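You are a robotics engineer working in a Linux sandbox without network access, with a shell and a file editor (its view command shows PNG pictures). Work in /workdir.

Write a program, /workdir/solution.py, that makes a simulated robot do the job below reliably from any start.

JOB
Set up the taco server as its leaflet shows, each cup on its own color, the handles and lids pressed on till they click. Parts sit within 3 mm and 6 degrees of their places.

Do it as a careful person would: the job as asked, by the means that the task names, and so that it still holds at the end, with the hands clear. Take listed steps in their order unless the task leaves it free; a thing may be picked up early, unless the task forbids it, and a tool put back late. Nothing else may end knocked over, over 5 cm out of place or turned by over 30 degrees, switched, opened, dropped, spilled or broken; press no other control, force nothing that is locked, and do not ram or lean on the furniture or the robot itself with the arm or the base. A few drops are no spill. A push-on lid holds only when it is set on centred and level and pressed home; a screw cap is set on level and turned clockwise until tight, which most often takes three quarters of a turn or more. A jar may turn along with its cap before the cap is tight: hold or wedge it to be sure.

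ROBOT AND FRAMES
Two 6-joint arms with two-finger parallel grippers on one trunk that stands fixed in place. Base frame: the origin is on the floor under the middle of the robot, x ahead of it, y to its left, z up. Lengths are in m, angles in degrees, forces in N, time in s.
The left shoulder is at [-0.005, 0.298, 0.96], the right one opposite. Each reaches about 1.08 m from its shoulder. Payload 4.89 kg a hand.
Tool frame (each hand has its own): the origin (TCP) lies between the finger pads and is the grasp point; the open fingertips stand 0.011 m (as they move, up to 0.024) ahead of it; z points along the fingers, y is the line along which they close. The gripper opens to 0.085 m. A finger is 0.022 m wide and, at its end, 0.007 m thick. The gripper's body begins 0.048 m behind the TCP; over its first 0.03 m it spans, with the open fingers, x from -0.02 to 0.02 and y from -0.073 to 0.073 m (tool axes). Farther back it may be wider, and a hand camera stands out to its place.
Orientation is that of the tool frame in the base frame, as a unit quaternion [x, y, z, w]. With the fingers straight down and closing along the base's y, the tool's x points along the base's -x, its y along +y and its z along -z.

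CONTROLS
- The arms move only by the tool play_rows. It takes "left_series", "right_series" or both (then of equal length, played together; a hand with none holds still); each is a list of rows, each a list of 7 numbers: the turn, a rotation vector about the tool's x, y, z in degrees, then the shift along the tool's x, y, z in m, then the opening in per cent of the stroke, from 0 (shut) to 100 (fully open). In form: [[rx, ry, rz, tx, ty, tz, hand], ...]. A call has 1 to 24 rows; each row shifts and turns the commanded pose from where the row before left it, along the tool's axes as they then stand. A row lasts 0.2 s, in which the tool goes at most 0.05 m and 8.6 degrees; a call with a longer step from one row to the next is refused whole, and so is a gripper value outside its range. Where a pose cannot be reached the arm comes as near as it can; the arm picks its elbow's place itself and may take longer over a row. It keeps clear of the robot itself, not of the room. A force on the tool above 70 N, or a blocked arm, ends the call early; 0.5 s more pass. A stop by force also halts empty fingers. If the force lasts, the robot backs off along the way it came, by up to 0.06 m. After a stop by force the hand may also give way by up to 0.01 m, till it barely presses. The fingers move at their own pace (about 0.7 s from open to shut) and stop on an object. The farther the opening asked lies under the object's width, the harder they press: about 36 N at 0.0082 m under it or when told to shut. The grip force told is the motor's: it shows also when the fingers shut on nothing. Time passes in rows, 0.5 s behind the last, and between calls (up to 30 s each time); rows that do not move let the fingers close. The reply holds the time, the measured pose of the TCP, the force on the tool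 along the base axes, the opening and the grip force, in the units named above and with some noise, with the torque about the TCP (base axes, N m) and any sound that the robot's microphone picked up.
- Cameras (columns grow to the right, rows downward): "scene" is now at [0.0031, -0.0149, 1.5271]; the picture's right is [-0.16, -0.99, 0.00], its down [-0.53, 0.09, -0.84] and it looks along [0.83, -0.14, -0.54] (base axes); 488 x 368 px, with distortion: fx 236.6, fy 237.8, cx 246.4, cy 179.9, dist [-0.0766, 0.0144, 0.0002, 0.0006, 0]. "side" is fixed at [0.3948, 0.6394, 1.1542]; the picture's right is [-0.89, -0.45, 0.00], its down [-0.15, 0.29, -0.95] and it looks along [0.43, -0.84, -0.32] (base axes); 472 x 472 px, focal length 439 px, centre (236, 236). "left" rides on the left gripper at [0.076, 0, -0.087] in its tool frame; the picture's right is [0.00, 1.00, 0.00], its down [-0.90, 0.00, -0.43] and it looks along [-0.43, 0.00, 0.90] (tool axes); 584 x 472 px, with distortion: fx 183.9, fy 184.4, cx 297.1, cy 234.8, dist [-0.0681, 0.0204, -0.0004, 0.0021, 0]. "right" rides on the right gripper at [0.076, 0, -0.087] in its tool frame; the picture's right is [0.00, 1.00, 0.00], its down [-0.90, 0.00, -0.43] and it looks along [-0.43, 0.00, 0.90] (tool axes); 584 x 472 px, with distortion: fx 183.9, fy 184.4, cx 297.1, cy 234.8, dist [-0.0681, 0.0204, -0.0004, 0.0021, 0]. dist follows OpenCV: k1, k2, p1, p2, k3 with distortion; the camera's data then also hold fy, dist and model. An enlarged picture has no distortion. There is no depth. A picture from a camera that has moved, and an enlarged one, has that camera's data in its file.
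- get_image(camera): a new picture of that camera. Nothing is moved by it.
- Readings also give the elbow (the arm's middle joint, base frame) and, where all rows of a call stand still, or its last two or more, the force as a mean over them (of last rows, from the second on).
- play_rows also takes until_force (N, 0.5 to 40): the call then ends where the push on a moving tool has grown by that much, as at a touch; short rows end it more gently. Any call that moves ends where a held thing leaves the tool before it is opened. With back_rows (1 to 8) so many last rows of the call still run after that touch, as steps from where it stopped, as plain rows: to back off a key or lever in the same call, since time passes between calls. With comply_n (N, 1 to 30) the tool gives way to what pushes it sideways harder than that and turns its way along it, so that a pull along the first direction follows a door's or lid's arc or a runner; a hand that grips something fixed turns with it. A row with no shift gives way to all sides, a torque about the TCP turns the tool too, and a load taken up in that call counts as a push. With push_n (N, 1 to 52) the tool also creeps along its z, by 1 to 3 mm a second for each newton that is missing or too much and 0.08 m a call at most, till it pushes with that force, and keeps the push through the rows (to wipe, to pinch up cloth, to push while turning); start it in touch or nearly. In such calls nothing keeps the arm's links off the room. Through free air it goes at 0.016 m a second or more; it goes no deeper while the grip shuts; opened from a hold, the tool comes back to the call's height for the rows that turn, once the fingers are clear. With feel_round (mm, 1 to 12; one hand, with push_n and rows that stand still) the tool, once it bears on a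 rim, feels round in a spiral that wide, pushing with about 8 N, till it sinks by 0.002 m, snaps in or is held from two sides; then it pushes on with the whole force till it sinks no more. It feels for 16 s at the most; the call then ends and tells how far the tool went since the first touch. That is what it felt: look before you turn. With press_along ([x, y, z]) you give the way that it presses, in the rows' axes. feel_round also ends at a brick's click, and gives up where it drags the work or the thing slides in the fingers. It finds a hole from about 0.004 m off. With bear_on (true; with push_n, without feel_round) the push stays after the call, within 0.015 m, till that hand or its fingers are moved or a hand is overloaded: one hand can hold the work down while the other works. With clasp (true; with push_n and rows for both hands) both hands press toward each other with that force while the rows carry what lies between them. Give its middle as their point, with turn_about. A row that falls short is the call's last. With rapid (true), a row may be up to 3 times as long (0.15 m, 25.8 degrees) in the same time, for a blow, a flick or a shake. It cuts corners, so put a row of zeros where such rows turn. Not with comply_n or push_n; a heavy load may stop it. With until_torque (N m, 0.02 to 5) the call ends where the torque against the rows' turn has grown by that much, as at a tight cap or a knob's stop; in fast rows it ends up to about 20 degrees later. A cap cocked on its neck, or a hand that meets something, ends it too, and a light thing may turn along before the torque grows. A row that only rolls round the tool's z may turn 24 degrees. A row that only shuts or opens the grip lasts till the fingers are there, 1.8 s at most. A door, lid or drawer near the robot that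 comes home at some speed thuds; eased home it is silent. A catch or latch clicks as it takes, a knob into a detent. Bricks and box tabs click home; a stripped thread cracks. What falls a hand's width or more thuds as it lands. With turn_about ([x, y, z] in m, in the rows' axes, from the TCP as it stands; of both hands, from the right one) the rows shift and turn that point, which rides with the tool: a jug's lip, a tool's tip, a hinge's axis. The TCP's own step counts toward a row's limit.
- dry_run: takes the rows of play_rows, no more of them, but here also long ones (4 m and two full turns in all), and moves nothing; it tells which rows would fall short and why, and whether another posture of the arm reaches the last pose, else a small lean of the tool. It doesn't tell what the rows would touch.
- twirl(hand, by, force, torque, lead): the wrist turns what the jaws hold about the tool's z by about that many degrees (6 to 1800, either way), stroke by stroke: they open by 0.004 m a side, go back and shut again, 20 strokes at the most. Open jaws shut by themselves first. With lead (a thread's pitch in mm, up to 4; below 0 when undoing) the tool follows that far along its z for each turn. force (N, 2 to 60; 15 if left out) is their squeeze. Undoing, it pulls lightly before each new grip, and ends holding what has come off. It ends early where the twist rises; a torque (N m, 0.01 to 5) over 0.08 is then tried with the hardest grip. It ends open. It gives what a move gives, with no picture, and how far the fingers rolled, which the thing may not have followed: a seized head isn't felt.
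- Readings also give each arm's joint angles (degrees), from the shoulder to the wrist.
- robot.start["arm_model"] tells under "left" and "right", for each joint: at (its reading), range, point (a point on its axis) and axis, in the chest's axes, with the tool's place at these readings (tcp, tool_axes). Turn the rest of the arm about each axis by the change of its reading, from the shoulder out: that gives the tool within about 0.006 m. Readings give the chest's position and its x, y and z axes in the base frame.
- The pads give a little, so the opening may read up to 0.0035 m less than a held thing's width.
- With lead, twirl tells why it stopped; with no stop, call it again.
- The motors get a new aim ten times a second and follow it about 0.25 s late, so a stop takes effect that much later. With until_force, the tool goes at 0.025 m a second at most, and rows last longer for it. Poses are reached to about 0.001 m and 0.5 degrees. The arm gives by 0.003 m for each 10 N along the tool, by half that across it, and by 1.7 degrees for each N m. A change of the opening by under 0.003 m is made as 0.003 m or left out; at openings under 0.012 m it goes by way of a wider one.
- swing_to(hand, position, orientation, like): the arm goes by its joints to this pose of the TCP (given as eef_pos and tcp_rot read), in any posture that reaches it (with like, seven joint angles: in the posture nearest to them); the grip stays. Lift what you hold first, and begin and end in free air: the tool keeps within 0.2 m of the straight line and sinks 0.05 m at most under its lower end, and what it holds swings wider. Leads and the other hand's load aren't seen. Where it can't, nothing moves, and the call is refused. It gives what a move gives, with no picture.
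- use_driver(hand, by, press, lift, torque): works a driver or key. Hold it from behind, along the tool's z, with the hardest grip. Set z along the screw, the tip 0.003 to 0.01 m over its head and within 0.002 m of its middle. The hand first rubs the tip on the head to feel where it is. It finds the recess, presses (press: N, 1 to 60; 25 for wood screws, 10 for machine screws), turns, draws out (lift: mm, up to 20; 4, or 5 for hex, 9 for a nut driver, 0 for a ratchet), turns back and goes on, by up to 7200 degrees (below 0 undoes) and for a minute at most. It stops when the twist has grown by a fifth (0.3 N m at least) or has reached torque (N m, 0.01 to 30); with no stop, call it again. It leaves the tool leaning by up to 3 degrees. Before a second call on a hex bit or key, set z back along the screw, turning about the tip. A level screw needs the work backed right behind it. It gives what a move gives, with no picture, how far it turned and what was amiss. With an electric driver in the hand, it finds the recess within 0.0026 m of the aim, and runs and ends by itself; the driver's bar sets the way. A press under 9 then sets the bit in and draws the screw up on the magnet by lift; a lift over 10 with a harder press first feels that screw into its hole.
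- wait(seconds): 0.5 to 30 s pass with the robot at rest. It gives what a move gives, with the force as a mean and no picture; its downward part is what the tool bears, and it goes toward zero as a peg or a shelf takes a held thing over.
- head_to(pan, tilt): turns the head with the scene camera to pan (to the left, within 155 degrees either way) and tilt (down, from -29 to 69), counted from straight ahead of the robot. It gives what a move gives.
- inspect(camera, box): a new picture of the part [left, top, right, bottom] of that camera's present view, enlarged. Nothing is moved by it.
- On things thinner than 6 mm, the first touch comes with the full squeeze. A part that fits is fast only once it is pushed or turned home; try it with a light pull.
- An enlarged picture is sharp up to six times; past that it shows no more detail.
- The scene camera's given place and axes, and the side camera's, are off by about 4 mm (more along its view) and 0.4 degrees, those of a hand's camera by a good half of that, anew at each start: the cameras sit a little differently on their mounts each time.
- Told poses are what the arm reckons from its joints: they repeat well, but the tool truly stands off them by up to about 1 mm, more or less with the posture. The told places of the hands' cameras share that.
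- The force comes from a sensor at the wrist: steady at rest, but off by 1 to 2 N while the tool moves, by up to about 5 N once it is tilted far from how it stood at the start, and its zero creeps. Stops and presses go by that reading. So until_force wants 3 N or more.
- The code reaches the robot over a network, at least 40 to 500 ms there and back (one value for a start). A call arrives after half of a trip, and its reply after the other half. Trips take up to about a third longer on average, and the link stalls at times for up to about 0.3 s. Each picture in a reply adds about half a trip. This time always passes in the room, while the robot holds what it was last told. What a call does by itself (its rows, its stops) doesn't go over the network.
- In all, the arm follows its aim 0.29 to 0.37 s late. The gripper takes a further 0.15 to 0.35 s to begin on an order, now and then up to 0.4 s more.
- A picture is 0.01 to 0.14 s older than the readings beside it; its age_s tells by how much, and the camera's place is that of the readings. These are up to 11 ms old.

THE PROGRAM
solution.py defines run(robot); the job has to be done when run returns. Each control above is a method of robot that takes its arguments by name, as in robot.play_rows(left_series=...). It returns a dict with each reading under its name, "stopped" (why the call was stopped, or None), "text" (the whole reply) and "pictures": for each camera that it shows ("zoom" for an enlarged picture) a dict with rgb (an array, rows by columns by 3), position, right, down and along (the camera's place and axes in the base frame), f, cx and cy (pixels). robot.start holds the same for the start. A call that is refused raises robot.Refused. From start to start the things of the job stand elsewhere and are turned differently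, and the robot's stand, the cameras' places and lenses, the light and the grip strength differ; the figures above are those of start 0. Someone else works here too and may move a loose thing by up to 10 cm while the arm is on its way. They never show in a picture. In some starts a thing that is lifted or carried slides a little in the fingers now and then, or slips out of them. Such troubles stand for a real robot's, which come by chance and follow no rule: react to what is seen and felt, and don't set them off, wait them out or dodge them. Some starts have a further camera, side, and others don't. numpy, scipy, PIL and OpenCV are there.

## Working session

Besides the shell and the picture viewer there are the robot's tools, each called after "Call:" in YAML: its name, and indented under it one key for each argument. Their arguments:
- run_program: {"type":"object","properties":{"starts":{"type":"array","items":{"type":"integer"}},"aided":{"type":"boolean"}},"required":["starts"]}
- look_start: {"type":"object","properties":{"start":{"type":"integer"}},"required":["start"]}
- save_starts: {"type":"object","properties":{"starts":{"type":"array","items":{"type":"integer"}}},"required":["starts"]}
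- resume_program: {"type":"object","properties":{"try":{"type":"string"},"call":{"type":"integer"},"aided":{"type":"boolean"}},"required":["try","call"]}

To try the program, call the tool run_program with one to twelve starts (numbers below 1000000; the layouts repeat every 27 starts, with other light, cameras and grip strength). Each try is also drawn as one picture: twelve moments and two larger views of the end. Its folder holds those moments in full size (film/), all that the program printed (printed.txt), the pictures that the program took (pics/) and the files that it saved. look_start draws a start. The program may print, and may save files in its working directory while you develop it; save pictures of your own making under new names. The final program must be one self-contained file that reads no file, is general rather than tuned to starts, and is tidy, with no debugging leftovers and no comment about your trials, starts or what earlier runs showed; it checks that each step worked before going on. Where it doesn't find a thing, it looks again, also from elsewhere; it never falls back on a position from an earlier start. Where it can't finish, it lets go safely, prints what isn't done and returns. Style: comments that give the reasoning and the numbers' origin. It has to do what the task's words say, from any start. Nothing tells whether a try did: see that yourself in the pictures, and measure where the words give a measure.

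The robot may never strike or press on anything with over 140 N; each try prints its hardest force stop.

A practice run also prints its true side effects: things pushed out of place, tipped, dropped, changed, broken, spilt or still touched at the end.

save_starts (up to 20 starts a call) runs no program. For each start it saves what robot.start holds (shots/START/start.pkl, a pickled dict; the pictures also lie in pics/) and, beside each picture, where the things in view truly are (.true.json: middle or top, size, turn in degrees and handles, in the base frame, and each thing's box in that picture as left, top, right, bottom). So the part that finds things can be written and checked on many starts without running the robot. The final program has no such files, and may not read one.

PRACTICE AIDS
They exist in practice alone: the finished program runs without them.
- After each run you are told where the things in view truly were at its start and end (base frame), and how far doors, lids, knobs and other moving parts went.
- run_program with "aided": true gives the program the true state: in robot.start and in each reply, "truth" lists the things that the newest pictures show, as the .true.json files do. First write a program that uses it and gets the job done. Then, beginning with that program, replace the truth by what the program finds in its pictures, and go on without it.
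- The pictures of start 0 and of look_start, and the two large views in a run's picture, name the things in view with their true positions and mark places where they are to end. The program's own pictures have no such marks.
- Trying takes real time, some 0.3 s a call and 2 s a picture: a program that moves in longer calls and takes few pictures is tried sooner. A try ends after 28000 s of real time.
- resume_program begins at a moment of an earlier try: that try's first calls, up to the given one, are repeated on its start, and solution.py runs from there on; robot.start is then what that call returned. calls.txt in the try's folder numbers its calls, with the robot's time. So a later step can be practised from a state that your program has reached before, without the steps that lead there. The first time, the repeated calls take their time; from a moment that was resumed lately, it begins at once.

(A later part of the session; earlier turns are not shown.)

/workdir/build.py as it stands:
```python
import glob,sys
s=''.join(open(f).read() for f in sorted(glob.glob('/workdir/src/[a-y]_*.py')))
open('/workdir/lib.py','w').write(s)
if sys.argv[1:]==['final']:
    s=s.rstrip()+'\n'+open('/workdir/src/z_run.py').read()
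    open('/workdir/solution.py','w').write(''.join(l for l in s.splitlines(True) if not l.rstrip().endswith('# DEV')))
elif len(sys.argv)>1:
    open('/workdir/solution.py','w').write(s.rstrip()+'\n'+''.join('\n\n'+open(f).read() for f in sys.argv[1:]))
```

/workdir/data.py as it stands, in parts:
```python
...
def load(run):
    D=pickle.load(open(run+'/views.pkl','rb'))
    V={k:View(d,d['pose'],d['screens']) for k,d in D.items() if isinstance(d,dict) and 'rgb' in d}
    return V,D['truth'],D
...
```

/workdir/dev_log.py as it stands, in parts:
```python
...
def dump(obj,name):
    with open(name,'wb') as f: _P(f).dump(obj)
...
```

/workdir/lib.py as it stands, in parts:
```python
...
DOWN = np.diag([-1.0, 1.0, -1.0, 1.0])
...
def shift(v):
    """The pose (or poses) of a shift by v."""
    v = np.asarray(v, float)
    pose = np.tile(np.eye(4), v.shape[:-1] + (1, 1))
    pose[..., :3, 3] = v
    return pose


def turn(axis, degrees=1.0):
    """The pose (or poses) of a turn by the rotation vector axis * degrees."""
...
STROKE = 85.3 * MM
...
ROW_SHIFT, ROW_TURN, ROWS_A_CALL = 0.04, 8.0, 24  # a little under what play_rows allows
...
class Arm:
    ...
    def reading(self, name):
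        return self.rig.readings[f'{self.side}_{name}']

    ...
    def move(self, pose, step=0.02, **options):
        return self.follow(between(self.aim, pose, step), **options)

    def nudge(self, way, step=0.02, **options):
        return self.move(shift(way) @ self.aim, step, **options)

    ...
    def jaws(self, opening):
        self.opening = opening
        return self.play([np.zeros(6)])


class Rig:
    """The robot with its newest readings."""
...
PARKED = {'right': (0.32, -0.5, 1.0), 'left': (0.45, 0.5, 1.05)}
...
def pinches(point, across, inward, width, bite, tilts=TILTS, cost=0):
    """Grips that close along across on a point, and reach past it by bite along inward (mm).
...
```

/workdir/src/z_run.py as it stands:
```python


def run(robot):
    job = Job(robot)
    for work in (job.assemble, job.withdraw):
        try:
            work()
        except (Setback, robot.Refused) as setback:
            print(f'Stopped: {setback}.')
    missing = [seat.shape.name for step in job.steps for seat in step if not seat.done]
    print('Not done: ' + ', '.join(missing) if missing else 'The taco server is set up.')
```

```bash
cd /workdir && cut -c1-170 runs/006_start4/printed.txt | tail -40; for r in 007_start4 008_start31 009_start31 009_start58 009_start85; do echo $r; cut -c1-150 runs/$r/printed.txt | tail -32; done
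```

```text
move right [0.891 0.019 0.842] err [1.2 0.4 1.3] [-0.03 -0.17 -0.13] None 40.9 [-0.1, 1.2, 0.5] 0.0429 {}
move right [0.901 0.018 0.814] err [1.2 0.3 0.8] [-0.03 -0.17 -0.13] None 42.9 [-0.1, 0.9, 1.1] 0.0429 {}
35.5
hand 41.76470588235294 0.0356 0.1 [0.2, 1.2, 1.0] [1.2 0.3 1. ] {}
move right [0.901 0.018 0.819] err [1.3 0.2 1.1] [-0.03 -0.17 -0.13] None 45.0 [-0.2, 1.0, -0.1] 0.0356 {}
[[0.909, 0.071, 0.775], [0.908, 0.017, 0.775], [-3.0, -5.449, -59.972]]
move right [0.901 0.018 0.814] err [1.  0.  0.8] [-0.03 -0.17 -0.13] None 46.2 [-0.5, 1.1, 1.1] 0.0356 {}
hand 50 0.0429 0.0 [-0.5, 1.2, 1.2] [1.  0.  0.7] {}
35
hand 41.1764705882353 0.0348 0.0 [-0.5, 1.0, 1.2] [1.  0.  0.7] {}
move right [0.901 0.018 0.819] err [1.  0.2 1. ] [-0.03 -0.17 -0.13] None 49.8 [-0.2, 1.0, 0.5] 0.0348 {}
[[0.909, 0.071, 0.775], [0.908, 0.017, 0.775], [-3.0, -5.449, -59.972]]
move right [0.901 0.018 0.814] err [ 1.  -0.1  0.9] [-0.03 -0.17 -0.13] None 51.0 [-0.3, 0.9, 0.5] 0.0348 {}
hand 50 0.0429 0.2 [-0.5, 1.0, 0.5] [ 0.9 -0.1  0.9] {}
34.5
hand 40.588235294117645 0.0348 0.1 [-0.4, 0.9, 0.7] [ 0.9 -0.1  0.9] {}
move right [0.901 0.018 0.819] err [0.8 0.  1. ] [-0.03 -0.17 -0.13] None 54.6 [-0.6, 1.2, 0.0] 0.0348 {}
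[[0.909, 0.071, 0.775], [0.908, 0.017, 0.775], [-3.0, -5.449, -59.972]]
move right [0.901 0.018 0.814] err [0.7 0.2 1. ] [ 0.08 -0.17 -0.15] None 55.8 [-0.2, 1.2, 0.2] 0.0348 {}
hand 50 0.0429 0.0 [0.0, 1.1, 0.4] [0.7 0.2 1. ] {}
34
hand 40.0 0.0343 1.3 [-0.1, 1.2, 0.3] [0.7 0.2 1. ] {}
move right [0.901 0.018 0.819] err [0.7 0.1 1.1] [-0.03 -0.17 -0.13] None 59.6 [0.0, 1.1, -0.1] 0.0343 {}
[[0.909, 0.071, 0.775], [0.908, 0.017, 0.78], [-3.0, -5.449, -59.972]]
move right [0.901 0.018 0.814] err [0.6 0.  1. ] [ 0.08 -0.17 -0.15] None 60.8 [0.3, 1.3, 1.3] 0.0343 {}
hand 50 0.0432 0.1 [0.0, 1.4, 0.7] [0.6 0.  1. ] {}
33.5
hand 39.411764705882355 0.0343 0.3 [-0.2, 1.2, 0.8] [0.6 0.  0.9] {}
move right [0.901 0.018 0.819] err [0.6 0.  1. ] [ 0.08 -0.17 -0.15] None 64.6 [-0.1, 1.2, -0.4] 0.0343 {}
[[0.909, 0.071, 0.775], [0.908, 0.017, 0.78], [-3.0, -5.449, -59.972]]
move right [0.901 0.018 0.814] err [0.6 0.  1.7] [ 0.08 -0.17 -0.15] None 65.8 [-0.5, 1.0, 0.5] 0.0343 {}
hand 50 0.0421 0.1 [-0.1, 1.0, 0.7] [0.6 0.  1.8] {}
33
hand 38.82352941176471 0.0341 2.7 [-0.1, 1.1, 0.5] [0.6 0.  1.8] {}
move right [0.901 0.018 0.819] err [ 0.6 -0.2  1.4] [ 0.08 -0.17 -0.15] None 69.6 [-0.3, 0.7, 0.1] 0.0341 {}
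[[0.909, 0.071, 0.775], [0.908, 0.017, 0.78], [-3.0, -5.449, -59.972]]
move right [0.901 0.018 0.814] err [0.5 0.  1.4] [ 0.08 -0.17 -0.15] None 70.8 [0.1, 1.2, 1.0] 0.0341 {}
hand 50 0.0429 0.0 [-0.2, 1.4, 0.5] [ 0.5 -0.1  1.4] {}
32.5
hand 38.23529411764706 0.0307 0.1 [0.0, 1.3, 0.2] [ 0.5 -0.1  1.4] {'heard': 'crash', 'stopped in row 1 (right hand)': 'the held thing left the tool; the commanded pose i
007_start4
40 [39.3, 39.3, 39.3, 39.3, 39.3, 39.3, 39.3, 39.3, 39.3, 39.3, 39.3, 39.3, 39.3, 39.3, 39.3, 39.3, 39.3, 39.3, 39.3, 39.3, 39.3, 39.3, 39.3, 39.3, 39
39.7 [39.3, 39.3, 39.3, 39.3, 39.3, 39.3, 39.3, 39.3, 39.3, 39.3, 39.3, 39.3, 39.3, 39.3, 39.3, 39.3, 39.3, 39.3, 39.3, 39.3, 39.3, 39.3, 39.3, 39.3, 
same [34.3, 34.3, 34.3, 34.3, 34.3]
small [(39.4, 34.3), (39.1, 34.3), (38.8, 34.3), (38.5, 34.3), (38, 31.2), (37.5, 31.2), (37, 31.2), (36.5, 31.2), (36, 31.2), (35.5, 31.2), (35, 31.2
ramp [(42.4, 34.3), (42.4, 34.3), (42.4, 34.3), (42.4, 34.3), (42.4, 34.3), (42.4, 34.3), (42.4, 34.3), (42.4, 34.3)]
low [(20, 17.2), (10, 8.8), (5, 3.9), (3, 3.9), (0, 0.0), (3, 2.1), (8, 6.0), (12, 9.9), (16, 14.0)]
008_start31
46 [(39.6, 41.0, 34.5), (39.6, 40.75, 34.5), (39.6, 40.5, 34.5), (39.6, 40.25, 34.5), (39.6, 40.0, 34.5), (39.6, 39.75, 33.6), (39.6, 39.5, 33.6), (39
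48 [(40.5, 41.0, 34.5), (40.5, 40.75, 34.5), (40.5, 40.5, 34.5), (40.5, 40.25, 34.5), (40.5, 40.0, 34.5), (40.5, 39.75, 33.6), (40.5, 39.5, 33.6), (40
50 [(42.3, 41.0, 34.5), (42.3, 40.75, 34.5), (42.3, 40.5, 34.5), (42.3, 40.25, 34.5), (42.3, 40.0, 34.5), (42.3, 39.75, 33.6), (42.3, 39.5, 33.6), (42
[(51.0, 43.7, 40.0, 34.5), (47.0, 40.5, 38.9, 33.6), (44.5, 37.5, 40.2, 34.5), (44.2, 37.5, 39.6, 33.6), (52.9, 45.5, 39.1, 33.6), (54.0, 46.5, 39.3, 
[(51.5, 43.7, 39.4, 33.6), (51.2, 43.7, 39.4, 33.6), (51.6, 44.4, 39.4, 33.6), (48.3, 41.6, 39.4, 33.6), (45.5, 38.4, 39.4, 33.6), (51.9, 44.4, 39.4, 
009_start31
move right [0.901 0.018 0.814] err [0.7 0.  0.5] [ 0.12 -0.04  0.07] None 67.4 [-0.7, -0.5, 2.9] 0.0345 {'stops so far': 1}
move right [0.901 0.018 0.819] err [0.9 0.8 0.5] [ 0.12 -0.04  0.07] None 71.5 [-0.1, -0.4, 2.8] 0.0345 {'stops so far': 1}
move right [0.901 0.018 0.814] err [0.5 0.  0.7] [ 0.12 -0.04  0.07] None 72.8 [-0.4, -0.3, 3.2] 0.0345 {'stops so far': 1}
move right [0.901 0.018 0.819] err [ 0.3 -0.1  0.8] [ 0.12 -0.04  0.07] None 76.7 [-0.5, -0.2, 2.3] 0.0345 {'stops so far': 1}
move right [0.901 0.018 0.814] err [ 0.4 -0.1  0.3] [ 0.12 -0.04  0.07] None 78.1 [-0.4, -0.3, 2.9] 0.0345 {'stops so far': 1}
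move right [0.901 0.018 0.819] err [0.4 0.1 0.4] [ 0.12 -0.04  0.07] None 82.2 [-1.1, -0.3, 2.3] 0.0345 {'stops so far': 1}
move right [0.901 0.018 0.814] err [0.4 0.1 0.6] [ 0.12 -0.04  0.07] None 83.6 [-0.3, -0.7, 3.2] 0.0345 {'stops so far': 1}
move right [0.901 0.018 0.819] err [0.2 0.1 0.5] [ 0.12 -0.04  0.07] None 87.7 [-0.5, -0.4, 2.1] 0.034 {'stops so far': 1}
move right [0.901 0.018 0.814] err [ 0.5 -0.2  0.6] [ 0.12 -0.04  0.07] None 89.1 [-0.9, -0.5, 3.2] 0.034 {'stops so far': 1}
move right [0.901 0.018 0.819] err [0.4 0.  0.3] [ 0.12 -0.04  0.07] None 93.2 [-1.1, -0.5, 2.5] 0.0345 {'stops so far': 1}
move right [0.901 0.018 0.814] err [ 0.4 -0.1  0.5] [ 0.12 -0.04  0.07] None 94.7 [-0.6, -0.1, 3.2] 0.0345 {'stops so far': 1}
move right [0.901 0.018 0.819] err [ 0.1 -0.2  0.2] [ 0.12 -0.04  0.07] None 98.8 [-0.8, -1.2, 2.0] 0.034 {'stops so far': 1}
move right [0.901 0.018 0.814] err [ 0.2 -0.1  0.3] [ 0.12 -0.04  0.07] None 100.2 [0.0, -0.5, 3.5] 0.034 {'stops so far': 1}
move right [0.901 0.018 0.819] err [ 0.2 -0.2  0.6] [ 0.12 -0.04  0.07] None 104.3 [-0.4, -0.7, 2.6] 0.034 {'stops so far': 1}
move right [0.901 0.018 0.814] err [1.8 0.4 1.1] [ 0.12 -0.04  0.07] None 105.8 [-0.6, -0.7, 2.8] 0.034 {'stops so far': 1}
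move right [0.901 0.018 0.819] err [0.9 0.2 0.8] [ 0.12 -0.04  0.07] None 109.6 [-0.7, -0.5, 2.2] 0.034 {'stops so far': 1}
move right [0.901 0.018 0.814] err [0.9 0.3 0.5] [ 0.12 -0.04  0.07] None 111.1 [-0.9, 0.2, 3.6] 0.034 {'stops so far': 1}
move right [0.901 0.018 0.819] err [0.8 0.2 0.8] [ 0.12 -0.04  0.07] None 115.1 [-0.7, -0.3, 2.3] 0.034 {'stops so far': 1}
move right [0.901 0.018 0.814] err [0.9 0.1 0.9] [ 0.24 -0.04  0.05] None 116.5 [-0.4, -0.9, 3.6] 0.034 {'stops so far': 1}
                                                                                                                                                      
40.75 34.5 34.5 0.0 0.0345 0.4 [0.776]
40.5 34.5 34.5 0.0 0.0345 0.3 [0.775]
40.25 34.5 34.5 0.0 0.0345 0.1 [0.775]
40.0 34.5 34.5 0.1 0.0345 0.1 [0.776]
39.75 34.5 34.5 0.2 0.0345 0.0 [0.776]
39.5 33.1 34.0 2.1 0.034 1.5 [0.78]
39.25 33.1 34.5 1.2 0.0345 0.4 [0.78]
39.0 33.1 34.0 2.2 0.034 2.5 [0.78]
38.75 33.1 34.0 2.9 0.034 2.1 [0.78]
38.5 32.4 34.0 3.1 0.034 3.1 [0.78]
38.25 32.4 34.0 3.4 0.034 3.0 [0.78]
38.0 32.4 30.8 BROKE
009_start58
move right [0.901 0.018 0.819] err [ 0.8 -1.8 -1.1] [0.01 0.08 0.09] None 69.5 [-0.3, -0.2, -1.0] 0.0343 {'hardest press of base, trunk or arm so far'
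move right [0.901 0.018 0.814] err [ 0.8 -1.7 -1.1] [0.01 0.08 0.09] None 70.7 [-0.4, 0.4, -1.1] 0.0343 {'hardest press of base, trunk or arm so far':
move right [0.901 0.018 0.819] err [ 0.9 -1.6 -1. ] [0.01 0.08 0.09] None 74.0 [0.2, 0.5, -1.7] 0.0341 {'hardest press of base, trunk or arm so far': 
move right [0.901 0.018 0.814] err [ 0.8 -2.  -1.3] [0.01 0.08 0.09] None 75.1 [-0.8, 0.2, -0.5] 0.0341 {'hardest press of base, trunk or arm so far':
move right [0.901 0.018 0.819] err [ 0.6 -2.  -1.5] [0.01 0.08 0.09] None 78.6 [0.1, -0.1, -1.3] 0.0341 {'hardest press of base, trunk or arm so far':
move right [0.901 0.018 0.814] err [ 0.5 -1.9 -1.3] [0.02 0.19 0.09] None 79.7 [-0.1, 0.4, -0.7] 0.0341 {'hardest press of base, trunk or arm so far':
move right [0.901 0.018 0.819] err [ 0.6 -1.9 -1.6] [0.02 0.19 0.09] None 83.2 [0.0, 0.1, -1.4] 0.0341 {'hardest press of base, trunk or arm so far': 
move right [0.901 0.018 0.814] err [ 0.6 -2.  -1.3] [0.01 0.08 0.09] None 85.2 [-0.1, 0.1, 0.6] 0.0341 {'hardest press of base, trunk or arm so far': 
move right [0.901 0.018 0.819] err [ 0.5 -2.  -2.2] [0.01 0.08 0.09] None 88.9 [-0.5, 0.1, -1.5] 0.0341 {'hardest press of base, trunk or arm so far':
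move right [0.901 0.018 0.814] err [ 0.4 -2.2 -1.8] [0.01 0.08 0.09] None 90.0 [-0.4, 0.3, -1.3] 0.0341 {'hardest press of base, trunk or arm so far':
move right [0.901 0.018 0.819] err [ 0.3 -2.3 -0.9] [0.01 0.08 0.09] None 94.3 [-0.2, 0.5, -1.8] 0.0341 {'hardest press of base, trunk or arm so far':
move right [0.901 0.018 0.814] err [ 0.5 -2.2 -0.6] [0.01 0.08 0.09] None 95.5 [-0.7, 0.3, -1.2] 0.0341 {'hardest press of base, trunk or arm so far':
move right [0.901 0.018 0.819] err [ 0.9 -1.4 -1.6] [0.01 0.08 0.09] None 99.8 [-0.5, 0.4, -0.7] 0.0341 {'hardest press of base, trunk or arm so far':
move right [0.901 0.018 0.814] err [ 0.6 -1.3 -1.6] [0.01 0.08 0.09] None 100.9 [-0.4, 0.0, -1.5] 0.0341 {'hardest press of base, trunk or arm so far'
move right [0.901 0.018 0.819] err [ 1.  -1.4 -1.6] [0.01 0.08 0.09] None 105.5 [-0.9, 0.3, -1.3] 0.0341 {'hardest press of base, trunk or arm so far'
move right [0.901 0.018 0.814] err [ 1.  -1.4 -1.1] [0.01 0.08 0.09] None 106.8 [0.2, 0.7, -1.0] 0.0341 {'hardest press of base, trunk or arm so far':
move right [0.901 0.018 0.819] err [ 0.5 -1.4 -2.2] [0.01 0.08 0.09] None 111.1 [-0.4, -0.4, -1.6] 0.0341 {'hardest press of base, trunk or arm so far
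move right [0.901 0.018 0.814] err [ 0.8 -1.7 -1.9] [0.02 0.19 0.09] None 112.2 [-0.6, 0.2, -1.2] 0.0341 {'hardest press of base, trunk or arm so far'
                                                                                                                                                      
40.75 34.3 34.3 0.1 0.0343 0.2 [0.775]
40.5 34.3 34.3 0.1 0.0343 0.1 [0.775]
40.25 34.3 34.3 0.0 0.0343 0.0 [0.775]
40.0 34.3 34.3 0.1 0.0343 0.1 [0.775]
39.75 34.3 34.3 0.1 0.0343 0.0 [0.775]
39.5 33.2 34.1 1.7 0.0341 1.3 [0.781]
39.25 33.2 34.1 1.0 0.0341 0.8 [0.781]
39.0 33.2 34.1 2.8 0.0341 1.8 [0.78]
38.75 33.2 34.1 3.4 0.0341 3.2 [0.781]
38.5 32.3 34.1 3.8 0.0341 4.1 [0.781]
38.25 32.3 34.1 4.2 0.0341 3.8 [0.781]
38.0 32.3 34.1 4.1 0.0341 4.1 [0.78]
37.75 32.3 34.1 4.2 0.0341 4.0 [0.78]
009_start85
move right [0.901 0.018 0.819] err [0.3 0.1 0.7] [-0.36  0.08 -0.07] None 80.9 [-0.7, 0.5, 1.5] 0.0344 {'stops so far': 1}
move right [0.901 0.018 0.814] err [0.1 0.2 1. ] [-0.36  0.2  -0.07] None 82.3 [-1.0, 0.5, 2.7] 0.0344 {'stops so far': 1}
move right [0.901 0.018 0.819] err [0.2 0.  0.9] [-0.36  0.08 -0.07] None 86.3 [-1.0, 0.3, 1.6] 0.034 {'stops so far': 1}
move right [0.901 0.018 0.814] err [0.1 0.  0.8] [-0.36  0.2  -0.07] None 87.7 [-0.9, 0.4, 2.3] 0.034 {'stops so far': 1}
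move right [0.901 0.018 0.819] err [0.2 0.2 0.8] [-0.36  0.2  -0.07] None 91.5 [0.1, 0.8, 1.4] 0.0344 {'stops so far': 1}
move right [0.901 0.018 0.814] err [0.2 0.  1.3] [-0.36  0.2  -0.07] None 92.9 [-0.8, 0.4, 1.8] 0.0344 {'stops so far': 1}
move right [0.901 0.018 0.819] err [0.1 0.1 0.9] [-0.36  0.2  -0.07] None 96.9 [-1.1, 0.9, 0.8] 0.034 {'stops so far': 1}
move right [0.901 0.018 0.814] err [0.3 0.1 1. ] [-0.36  0.2  -0.07] None 98.3 [-1.0, 0.7, 3.1] 0.034 {'stops so far': 1}
move right [0.901 0.018 0.819] err [0.1 0.  1.1] [-0.36  0.2  -0.07] None 102.5 [-0.4, 0.3, 1.6] 0.034 {'stops so far': 1}
move right [0.901 0.018 0.814] err [ 0.  -0.2  0.9] [-0.25  0.19 -0.09] None 103.9 [-0.5, 0.9, 1.9] 0.034 {'stops so far': 1}
move right [0.901 0.018 0.819] err [0.2 0.  1. ] [-0.36  0.2  -0.07] None 108.0 [-1.0, 0.1, 1.7] 0.034 {'stops so far': 1}
move right [0.901 0.018 0.814] err [ 0.  -0.1  1. ] [-0.25  0.19 -0.09] None 109.3 [-1.2, 0.8, 3.5] 0.034 {'stops so far': 1}
move right [0.901 0.018 0.819] err [0.1 0.1 1.1] [-0.25  0.19 -0.09] None 113.4 [-1.2, 1.1, 2.0] 0.034 {'stops so far': 1}
move right [0.901 0.018 0.814] err [ 0.1 -0.2  0.9] [-0.25  0.19 -0.09] None 114.8 [-1.2, 1.3, 3.4] 0.034 {'stops so far': 1}
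move right [0.901 0.018 0.819] err [0.3 0.5 1. ] [-0.25  0.19 -0.09] None 118.8 [-1.3, 0.7, 2.1] 0.034 {'stops so far': 1}
move right [0.901 0.018 0.814] err [0.  0.5 1. ] [-0.25  0.19 -0.09] None 120.2 [-0.6, 0.3, 2.1] 0.034 {'stops so far': 1}
move right [0.901 0.018 0.819] err [0.1 0.6 1. ] [-0.25  0.19 -0.09] None 124.2 [-1.1, 0.7, 1.4] 0.034 {'stops so far': 1}
move right [0.901 0.018 0.814] err [0.  0.4 0.8] [-0.25  0.31 -0.1 ] None 125.6 [-0.7, 0.8, 1.5] 0.034 {'stops so far': 1}
                                                                                                                                                      
40.75 34.4 34.4 0.3 0.0344 0.1 [0.777]
40.5 34.4 34.4 0.0 0.0344 0.4 [0.776]
40.25 34.4 34.4 0.1 0.0344 0.0 [0.775]
40.0 34.4 34.4 0.0 0.0344 0.0 [0.775]
39.75 34.4 34.4 0.1 0.0344 0.1 [0.775]
39.5 33.2 34.0 1.9 0.034 1.4 [0.78]
39.25 33.2 34.4 0.7 0.0344 0.8 [0.78]
39.0 33.2 34.0 2.6 0.034 2.4 [0.78]
38.75 33.2 34.0 3.1 0.034 2.5 [0.78]
38.5 32.3 34.0 3.8 0.034 3.9 [0.78]
38.25 32.3 34.0 3.8 0.034 3.8 [0.78]
38.0 32.3 34.0 4.0 0.034 3.5 [0.78]
37.75 32.3 34.0 4.3 0.034 4.1 [0.78]
```

View /workdir/pics/m.png

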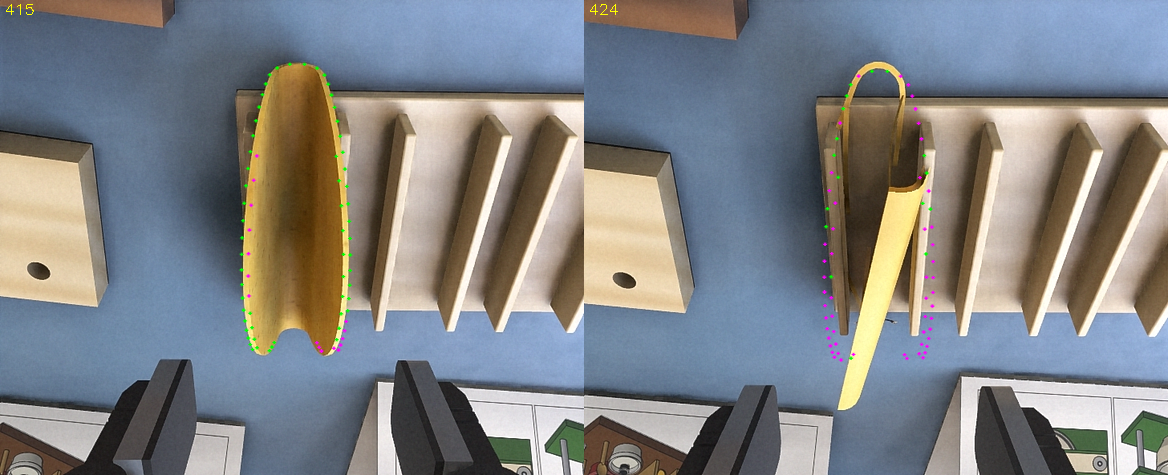

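```bash
cd /workdir && python3 - <<'E'
import json,glob
for n in range(20):
    seen={}
    for f in glob.glob(f'shots/{n}/pics/*.true.json'):
        d=json.load(open(f))
        L=d if isinstance(d,list) else d.get('things',d)
        for t in L:
            if 'shell' in t['name'] and 'rack' not in t['name']: seen[t['name']+str(t.get('middle'))]=t
    print(n,[(t.get('middle'),t.get('turn') or t.get('turn_deg')) for t in seen.values()])
print(list(seen.values())[0])
E
tail -50 runs/009_start31/solution.py
```

```text
0 [(None, None)]
1 [(None, None)]
2 [(None, None)]
3 [(None, None)]
4 [(None, None)]
5 [(None, None)]
6 [(None, None)]
7 [(None, None)]
8 [(None, None)]
9 [(None, None)]
10 [(None, None)]
11 [(None, None)]
12 [(None, None)]
13 [(None, None)]
14 [(None, None)]
15 [(None, None)]
16 [(None, None)]
17 [(None, None)]
18 [(None, None)]
19 [(None, None)]
{'name': 'taco shell', 'centre': [0.885, -0.075, 0.775], 'size': [0.035, 0.122, 0.055], 'yaw': -102.0, 'tilt': 0, 'foot_top_z': [0.748, 0.803], 'box': [262, 287, 278, 325]}
        if cam in('left','right'): p['tcp']=s.pose(cam); p['width']=s.last[cam+'_width']; p['q']=s.last[cam+'_joint angles']
        p['truth']=r.get('truth'); p['cam']=cam
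        s.pics[name]=p
        return r
    def zoom(s,cam,name,pt,k):
        p=dict(s.r.start['pictures'][cam])
        if cam in('left','right'):
            p0=np.array(s.r.start[cam+'_eef_pos']);R0=Rot.from_quat(s.r.start[cam+'_tcp_rot']).as_matrix()
            p1,R1=s.pose(cam); D=R1@R0.T
            p['position']=p1+D@(p['position']-p0)
            for a in('right','down','along'): p[a]=D@p[a]
        d=np.array(pt)-p['position']; x=d@p['right']/(d@p['along']); y=d@p['down']/(d@p['along'])
        r2=x*x+y*y; ds=p.get('dist',[0,0]); g=1+ds[0]*r2+ds[1]*r2*r2
        u,v=p['cx']+p['f']*x*g,p['cy']+p['f']*y*g
        H,W=p['rgb'].shape[:2]; w,h=W/k/2,H/k/2
        u=np.clip(u,w,W-w); v=np.clip(v,h,H-h)
        return s.pic(cam,name,[int(u-w),int(v-h),int(u+w),int(v+h)])
    def save(s): pickle.dump(s.pics,open('pics.pkl','wb'))
    def extra(s): return {k:v for k,v in s.last.items() if k not in s.r.start and 'allow' not in k and 'mean' not in k}
def run(robot):
    x=X(robot)
    import builtins
    log=[]
    def g(*v,h='right'):
        x.grip[h]=float(v[-1])
        x.last=r=robot.play_rows(**{h+'_series':[[0,0,0,0,0,0,float(u)] for u in v]}); return round(r[h+'_width']*1000,1)
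    x.move('left',[0.5,0.3,1.05],down())
    R=down(-2,20)
    p=np.array([0.909,0.0175,0.793])-0.022*R[:,2]
    x.move('right',[0.7,-0.75,1.0],down())
    free={}
    for c in np.arange(40.75,37.6,-0.25):
        g(50); free[c]=g(c)
        x.pic('right',f'c{c}',[248,225,346,304])
    x.grip['right']=50
    x.move('right',p-0.1*R[:,2],R)
    x.move('right',p-0.03*R[:,2],R)
    x.move('right',p,R,step=0.01,until_force=4)
    for c in free:
        w=g(c); f=x.last['right_gripper_force']
        if 'heard' in x.last: log.append((float(c),free[c],w,'BROKE')); break
        x.move('right',p+[0,0,0.005],R)
        w2=x.last['right_width']; f2=x.last['right_gripper_force']
        t=robot.get_image(camera='scene')['truth']
        log.append((float(c),free[c],w,f,w2,f2,[u['centre'][2] for u in t if u['name']=='taco shell' and abs(u['centre'][1]-0.018)<0.02]))
        x.move('right',p,R)
        g(50)
    x.save()
    print(' '*2000)
    for l in log: print(*l)
```

```bash
cd /workdir && python3 - <<'E'
import json,glob
for n in range(20):
    seen={}
    for f in glob.glob(f'shots/{n}/pics/*.true.json'):
        d=json.load(open(f))
        L=d if isinstance(d,list) else d.get('things',d)
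        for t in L:
            if t['name']=='taco shell': seen[str(t.get('centre'))]=t
    print(n,[(*t['centre'][:2],int(t['yaw']),t['tilt']) for t in seen.values()])
print({t['name'] for t in L})
E
```

```text
0 [(0.69, 0.136, 100, 0), (0.882, 0.007, -86, 0), (0.886, -0.047, -86, 0)]
1 [(0.912, 0.08, -99, 0), (0.908, -0.053, -85, 0), (0.913, -0.107, -85, 0)]
2 [(0.918, 0.012, -124, 0), (0.888, -0.033, -124, 0), (0.858, -0.077, -124, 0)]
3 [(0.748, 0.064, 89, 0), (0.922, -0.033, -97, 0), (0.916, -0.086, -97, 0)]
4 [(0.911, 0.072, -92, 0), (0.909, 0.018, -92, 0), (0.906, -0.036, -92, 0)]
5 [(0.924, 0.036, -91, 0), (0.923, -0.018, -91, 0), (0.922, -0.072, -91, 0)]
6 [(0.839, 0.002, -60, 0), (0.931, 0.082, -89, 0), (0.893, -0.091, -60, 0)]
7 [(0.72, 0.057, -100, 0), (0.882, -0.064, -93, 0), (0.879, -0.118, -93, 0)]
8 [(0.908, 0.079, -81, 0), (0.879, -0.047, -85, 0), (0.884, -0.101, -85, 0)]
9 [(0.944, 0.079, -41, 0), (0.892, -0.055, -90, 0), (0.892, -0.109, -90, 0)]
10 [(0.896, -0.003, -76, 0), (0.91, -0.055, -76, 0), (0.923, -0.107, -76, 0)]
11 [(0.973, 0.008, -175, 0), (0.881, -0.096, -82, 0), (0.889, -0.149, -82, 0)]
12 [(0.896, -0.033, -91, 0), (0.895, -0.087, -91, 0), (0.894, -0.141, -91, 0)]
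13 [(0.884, 0.077, 95, 0), (0.892, -0.045, -83, 0), (0.898, -0.099, -83, 0)]
14 [(0.716, 0.063, -89, 0), (0.902, -0.063, -86, 0), (0.934, -0.115, -83, 0)]
15 [(0.888, 0.012, -92, 0), (0.927, 0.073, 87, 0), (0.884, -0.095, -92, 0)]
16 [(0.879, 0.044, -78, 0), (0.89, -0.009, -78, 0), (0.689, 0.069, -103, 0)]
17 [(0.873, 0.01, -89, 0), (0.874, -0.044, -89, 0), (0.874, -0.098, -89, 0)]
18 [(0.919, 0.032, -96, 0), (0.914, -0.022, -96, 0), (0.909, -0.076, -96, 0)]
19 [(0.907, 0.03, -102, 0), (0.896, -0.023, -102, 0), (0.885, -0.075, -102, 0)]
{'sour cream cup', 'rack divider', 'tie rod', 'salsa cup', 'taco server base', 'dip spoon', 'taco shell', 'carrying handle', 'guacamole cup'}
```

```bash
cd /workdir && cat > dev_shell.py <<'E'
def run(robot):
    import pickle
    rig=Rig(robot); arm,left=rig.arms
    left.move(shift(PARKED['left'])@DOWN,ROW_SHIFT); arm.move(shift((.5,-.4,1.0))@DOWN,ROW_SHIFT)
    T=[t for t in robot.get_image(camera='scene')['truth'] if t['name']=='taco shell']
    T.sort(key=lambda t:t['centre'][1]); rng=np.random.default_rng(int(T[0]['centre'][0]*1e3)); out=[]
    conds=[(11,0),(6.5,0),(6.5,1)]; k=int(robot.start['pictures']['scene']['f']*10)%3
    for t,(bite,two) in zip(T,conds[k:]+conds[:k]):
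        pose=shift((*t['centre'][:2],t['foot_top_z'][0]))@turn(Z,t['yaw'])
        tools=[pose@g.pose for g in pinches((0,0,55),X,-Z,34.3,bite,(22.5,-22.5))]
        tool=max(tools,key=lambda p:p[0,2]-0.3*p[0,0])
        arm.opening=.046
        arm.move(shift(.1*Z)@tool@shift(-.05*Z),ROW_SHIFT); arm.move(tool@shift(-.05*Z)); arm.move(tool,until_force=6)
        rows=[]; broke=None
        for ask in np.arange(40.6,36,-.1):
            arm.jaws(rng.uniform(.042,.047))
            if two: arm.jaws((ask+3.9)/100*STROKE)
            w0=arm.width; rig.readings['heard']=None
            arm.jaws(ask/100*STROKE); rows.append((round(ask,1),w0,arm.width,arm.reading('gripper_force')))
            if rig.readings.get('heard'): broke=round(ask,1); break
        arm.jaws(.046); arm.move(tool@shift(-.05*Z)); arm.nudge(.1*Z)
        out.append((bite,two,broke,rows)); print(bite,two,broke,max(r[3] for r in rows))
    pickle.dump(out,open('out.pkl','wb'))
E
python3 build.py dev_shell.py
```

```text
(no output)
```

Call:
run_program:
  starts: [112,39,44,37,32]
  aided: true

```text
start 112: the program ran to its end; ended at 269 s after 186 calls; force stops 0; side effects: taco shell0 broken; taco shell1 broken; taco shell2 broken; picture: runs/024_start112/film.png
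truly, at the start (base frame, m): taco server base middle [0.733, -0.266, 0.75], turned -87.0 degrees; rack divider middle [0.706, 0.072, 0.77], turned -75.0 degrees; rack divider middle [0.715, 0.037, 0.77], turned -75.0 degrees; rack divider middle [0.725, 0.002, 0.77], turned -75.0 degrees; rack divider middle [0.734, -0.033, 0.77], turned -75.0 degrees; taco shell middle [0.911, 0.072, 0.775], turned -92.0 degrees; taco shell middle [0.909, 0.018, 0.775], turned -92.0 degrees; taco shell middle [0.906, -0.036, 0.775], turned -92.0 degrees; tie rod middle [0.891, -0.296, 0.766], turned 179.0 degrees; guacamole cup middle [0.725, -0.568, 0.759], turned 124.0 degrees; dip spoon middle [0.93, -0.357, 0.79], turned -91.0 degrees; salsa cup middle [0.93, -0.527, 0.759], turned -121.0 degrees; dip spoon middle [0.929, -0.392, 0.79], turned -91.0 degrees; sour cream cup middle [0.821, -0.486, 0.759], turned 11.0 degrees; dip spoon middle [0.929, -0.427, 0.79], turned -91.0 degrees; carrying handle middle [0.933, -0.182, 0.771], turned -1.0 degrees
truly, at the end (base frame, m): taco server base middle [0.733, -0.266, 0.75], turned -87.0 degrees; rack divider middle [0.706, 0.072, 0.77], turned -75.0 degrees; rack divider middle [0.715, 0.037, 0.77], turned -75.0 degrees; rack divider middle [0.725, 0.002, 0.77], turned -75.0 degrees; rack divider middle [0.734, -0.033, 0.77], turned -75.0 degrees; taco shell middle [-1.0, -5.45, -59.972], turned -92.0 degrees; taco shell middle [-2.0, -5.45, -59.972], turned -92.0 degrees; taco shell middle [-3.0, -5.45, -59.972], turned -92.0 degrees; tie rod middle [0.891, -0.296, 0.766], turned 179.0 degrees; guacamole cup middle [0.725, -0.568, 0.759], turned 124.0 degrees; dip spoon middle [0.93, -0.357, 0.79], turned -91.0 degrees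; salsa cup middle [0.93, -0.527, 0.759], turned -121.0 degrees; dip spoon middle [0.929, -0.392, 0.79], turned -91.0 degrees; sour cream cup middle [0.821, -0.486, 0.759], turned 11.0 degrees; dip spoon middle [0.929, -0.427, 0.79], turned -91.0 degrees; carrying handle middle [0.933, -0.182, 0.771], turned -1.0 degrees
6.5 1 38.4 4.1
11 0 38.1 4.0
6.5 0 38.5 4.0

start 39: the program ran to its end; ended at 248 s after 188 calls; force stops 0; side effects: taco shell0 broken; taco shell1 broken; taco shell2 broken; bit~2/0 is still touched; picture: runs/024_start39/film.png
truly, at the start (base frame, m): taco server base middle [0.729, -0.378, 0.75], turned -88.0 degrees; rack divider middle [0.702, -0.035, 0.77], turned -82.0 degrees; rack divider middle [0.707, -0.07, 0.77], turned -82.0 degrees; rack divider middle [0.713, -0.106, 0.77], turned -82.0 degrees; rack divider middle [0.718, -0.141, 0.77], turned -82.0 degrees; taco shell middle [0.896, -0.034, 0.775], turned -91.0 degrees; taco shell middle [0.895, -0.088, 0.775], turned -91.0 degrees; taco shell middle [0.893, -0.142, 0.775], turned -91.0 degrees; tie rod middle [0.923, -0.397, 0.766], turned 175.0 degrees; guacamole cup middle [0.793, -0.638, 0.759], turned 26.0 degrees; dip spoon middle [0.957, -0.461, 0.79], turned -95.0 degrees; salsa cup middle [0.905, -0.616, 0.759], turned -39.0 degrees; dip spoon middle [0.954, -0.496, 0.79], turned -95.0 degrees; sour cream cup middle [0.808, -0.79, 0.759], turned -69.0 degrees; dip spoon middle [0.951, -0.531, 0.79], turned -95.0 degrees; carrying handle middle [0.973, -0.287, 0.771], turned -5.0 degrees
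truly, at the end (base frame, m): taco server base middle [0.729, -0.378, 0.75], turned -88.0 degrees; rack divider middle [0.702, -0.035, 0.77], turned -82.0 degrees; rack divider middle [0.707, -0.07, 0.77], turned -82.0 degrees; rack divider middle [0.713, -0.106, 0.77], turned -82.0 degrees; rack divider middle [0.718, -0.141, 0.77], turned -82.0 degrees; taco shell middle [-1.002, -5.55, -59.972], turned -91.0 degrees; taco shell middle [-2.002, -5.549, -59.972], turned -91.0 degrees; taco shell middle [-3.002, -5.549, -59.972], turned -91.0 degrees; tie rod middle [0.923, -0.397, 0.766], turned 175.0 degrees; guacamole cup middle [0.793, -0.638, 0.759], turned 26.0 degrees; dip spoon middle [0.957, -0.461, 0.79], turned -95.0 degrees; salsa cup middle [0.905, -0.616, 0.759], turned -39.0 degrees; dip spoon middle [0.954, -0.496, 0.79], turned -95.0 degrees; sour cream cup middle [0.808, -0.79, 0.759], turned -69.0 degrees; dip spoon middle [0.951, -0.531, 0.79], turned -95.0 degrees; carrying handle middle [0.973, -0.287, 0.771], turned -5.0 degrees
11 0 38.0 4.3
6.5 0 38.5 4.4
6.5 1 38.4 4.2

start 44: the program ran to its end; ended at 281 s after 195 calls; force stops 0; side effects: taco shell0 broken; taco shell1 broken; taco shell2 broken; picture: runs/024_start44/film.png
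truly, at the start (base frame, m): taco server base middle [0.728, -0.322, 0.75], turned -95.0 degrees; rack divider middle [0.716, 0.01, 0.77], turned -94.0 degrees; rack divider middle [0.714, -0.026, 0.77], turned -94.0 degrees; rack divider middle [0.711, -0.062, 0.77], turned -94.0 degrees; rack divider middle [0.709, -0.098, 0.77], turned -94.0 degrees; taco shell middle [0.873, 0.011, 0.775], turned -89.0 degrees; taco shell middle [0.874, -0.043, 0.775], turned -89.0 degrees; taco shell middle [0.874, -0.097, 0.775], turned -89.0 degrees; tie rod middle [0.908, -0.34, 0.766], turned -180.0 degrees; guacamole cup middle [0.866, -0.634, 0.759], turned 88.0 degrees; dip spoon middle [0.948, -0.4, 0.79], turned -90.0 degrees; salsa cup middle [0.671, -0.591, 0.759], turned -16.0 degrees; dip spoon middle [0.948, -0.435, 0.79], turned -90.0 degrees; sour cream cup middle [0.981, -0.545, 0.759], turned -136.0 degrees; dip spoon middle [0.948, -0.47, 0.79], turned -90.0 degrees; carrying handle middle [1.006, -0.114, 0.747], turned -164.0 degrees
truly, at the end (base frame, m): taco server base middle [0.728, -0.322, 0.75], turned -95.0 degrees; rack divider middle [0.716, 0.01, 0.77], turned -94.0 degrees; rack divider middle [0.714, -0.026, 0.77], turned -94.0 degrees; rack divider middle [0.711, -0.062, 0.77], turned -94.0 degrees; rack divider middle [0.709, -0.098, 0.77], turned -94.0 degrees; taco shell middle [-1.0, -5.5, -59.972], turned -89.0 degrees; taco shell middle [-2.0, -5.5, -59.972], turned -89.0 degrees; taco shell middle [-3.0, -5.5, -59.972], turned -89.0 degrees; tie rod middle [0.908, -0.34, 0.766], turned -180.0 degrees; guacamole cup middle [0.866, -0.634, 0.759], turned 88.0 degrees; dip spoon middle [0.948, -0.4, 0.79], turned -90.0 degrees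; salsa cup middle [0.671, -0.591, 0.759], turned -16.0 degrees; dip spoon middle [0.948, -0.435, 0.79], turned -90.0 degrees; sour cream cup middle [0.981, -0.545, 0.759], turned -136.0 degrees; dip spoon middle [0.948, -0.47, 0.79], turned -90.0 degrees; carrying handle middle [1.006, -0.114, 0.747], turned -164.0 degrees
11 0 37.9 4.7
6.5 0 38.4 4.6
6.5 1 38.3 4.5

start 37: the program ran to its end; ended at 282 s after 152 calls; force stops 0; side effects: taco shell0 broken; taco shell1 broken; taco shell2 broken; bit~2/0 is still touched; picture: runs/024_start37/film.png
truly, at the start (base frame, m): taco server base middle [0.741, -0.339, 0.75], turned -94.0 degrees; rack divider middle [0.7, 0.038, 0.77], turned -84.0 degrees; rack divider middle [0.703, 0.002, 0.77], turned -84.0 degrees; rack divider middle [0.707, -0.034, 0.77], turned -84.0 degrees; rack divider middle [0.711, -0.07, 0.77], turned -84.0 degrees; taco shell middle [0.896, -0.003, 0.775], turned -76.0 degrees; taco shell middle [0.91, -0.055, 0.775], turned -76.0 degrees; taco shell middle [0.923, -0.107, 0.775], turned -76.0 degrees; tie rod middle [0.912, -0.332, 0.766], turned 175.0 degrees; guacamole cup middle [0.635, -0.581, 0.759], turned 63.0 degrees; dip spoon middle [0.947, -0.396, 0.79], turned -95.0 degrees; salsa cup middle [0.744, -0.57, 0.759], turned -35.0 degrees; dip spoon middle [0.944, -0.43, 0.79], turned -95.0 degrees; sour cream cup middle [0.715, -0.746, 0.759], turned -90.0 degrees; dip spoon middle [0.941, -0.465, 0.79], turned -95.0 degrees; carrying handle middle [0.961, -0.221, 0.771], turned -5.0 degrees
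truly, at the end (base frame, m): taco server base middle [0.741, -0.339, 0.75], turned -94.0 degrees; rack divider middle [0.7, 0.038, 0.77], turned -84.0 degrees; rack divider middle [0.703, 0.002, 0.77], turned -84.0 degrees; rack divider middle [0.707, -0.034, 0.77], turned -84.0 degrees; rack divider middle [0.711, -0.07, 0.77], turned -84.0 degrees; taco shell middle [-1.0, -5.5, -59.972], turned -76.0 degrees; taco shell middle [-2.0, -5.5, -59.972], turned -76.0 degrees; taco shell middle [-3.0, -5.5, -59.972], turned -76.0 degrees; tie rod middle [0.912, -0.332, 0.766], turned 175.0 degrees; guacamole cup middle [0.635, -0.581, 0.759], turned 63.0 degrees; dip spoon middle [0.947, -0.396, 0.79], turned -95.0 degrees; salsa cup middle [0.744, -0.57, 0.759], turned -35.0 degrees; dip spoon middle [0.944, -0.43, 0.79], turned -95.0 degrees; sour cream cup middle [0.715, -0.746, 0.759], turned -90.0 degrees; dip spoon middle [0.941, -0.465, 0.79], turned -95.0 degrees; carrying handle middle [0.961, -0.221, 0.771], turned -5.0 degrees
6.5 0 38.9 4.2
6.5 1 39.0 3.9
11 0 38.5 3.9

start 32: the program ran to its end; ended at 225 s after 154 calls; force stops 0; side effects: taco shell0 broken; taco shell1 broken; taco shell2 broken; picture: runs/024_start32/film.png
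truly, at the start (base frame, m): taco server base middle [0.737, -0.327, 0.75], turned -99.0 degrees; rack divider middle [0.691, 0.017, 0.77], turned -86.0 degrees; rack divider middle [0.693, -0.019, 0.77], turned -86.0 degrees; rack divider middle [0.696, -0.055, 0.77], turned -86.0 degrees; rack divider middle [0.698, -0.091, 0.77], turned -86.0 degrees; taco shell middle [0.924, 0.036, 0.775], turned -91.0 degrees; taco shell middle [0.923, -0.018, 0.775], turned -91.0 degrees; taco shell middle [0.922, -0.072, 0.775], turned -91.0 degrees; tie rod middle [0.894, -0.342, 0.766], turned -179.0 degrees; guacamole cup middle [0.932, -0.577, 0.759], turned -94.0 degrees; dip spoon middle [0.936, -0.401, 0.79], turned -89.0 degrees; salsa cup middle [0.655, -0.576, 0.759], turned 145.0 degrees; dip spoon middle [0.937, -0.436, 0.79], turned -89.0 degrees; sour cream cup middle [0.755, -0.582, 0.759], turned -57.0 degrees; dip spoon middle [0.937, -0.471, 0.79], turned -89.0 degrees; carrying handle middle [0.932, -0.226, 0.771], turned 1.0 degrees
truly, at the end (base frame, m): taco server base middle [0.737, -0.327, 0.75], turned -99.0 degrees; rack divider middle [0.691, 0.017, 0.77], turned -86.0 degrees; rack divider middle [0.693, -0.019, 0.77], turned -86.0 degrees; rack divider middle [0.696, -0.055, 0.77], turned -86.0 degrees; rack divider middle [0.698, -0.091, 0.77], turned -86.0 degrees; taco shell middle [-1.0, -5.5, -59.972], turned -91.0 degrees; taco shell middle [-2.0, -5.5, -59.972], turned -91.0 degrees; taco shell middle [-3.0, -5.5, -59.972], turned -91.0 degrees; tie rod middle [0.894, -0.342, 0.766], turned -179.0 degrees; guacamole cup middle [0.932, -0.577, 0.759], turned -94.0 degrees; dip spoon middle [0.936, -0.401, 0.79], turned -89.0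 degrees; salsa cup middle [0.655, -0.576, 0.759], turned 145.0 degrees; dip spoon middle [0.937, -0.436, 0.79], turned -89.0 degrees; sour cream cup middle [0.755, -0.582, 0.759], turned -57.0 degrees; dip spoon middle [0.937, -0.471, 0.79], turned -89.0 degrees; carrying handle middle [0.932, -0.226, 0.771], turned 1.0 degrees
6.5 1 39.0 2.9
11 0 38.5 3.1
6.5 0 38.8 5.3
```

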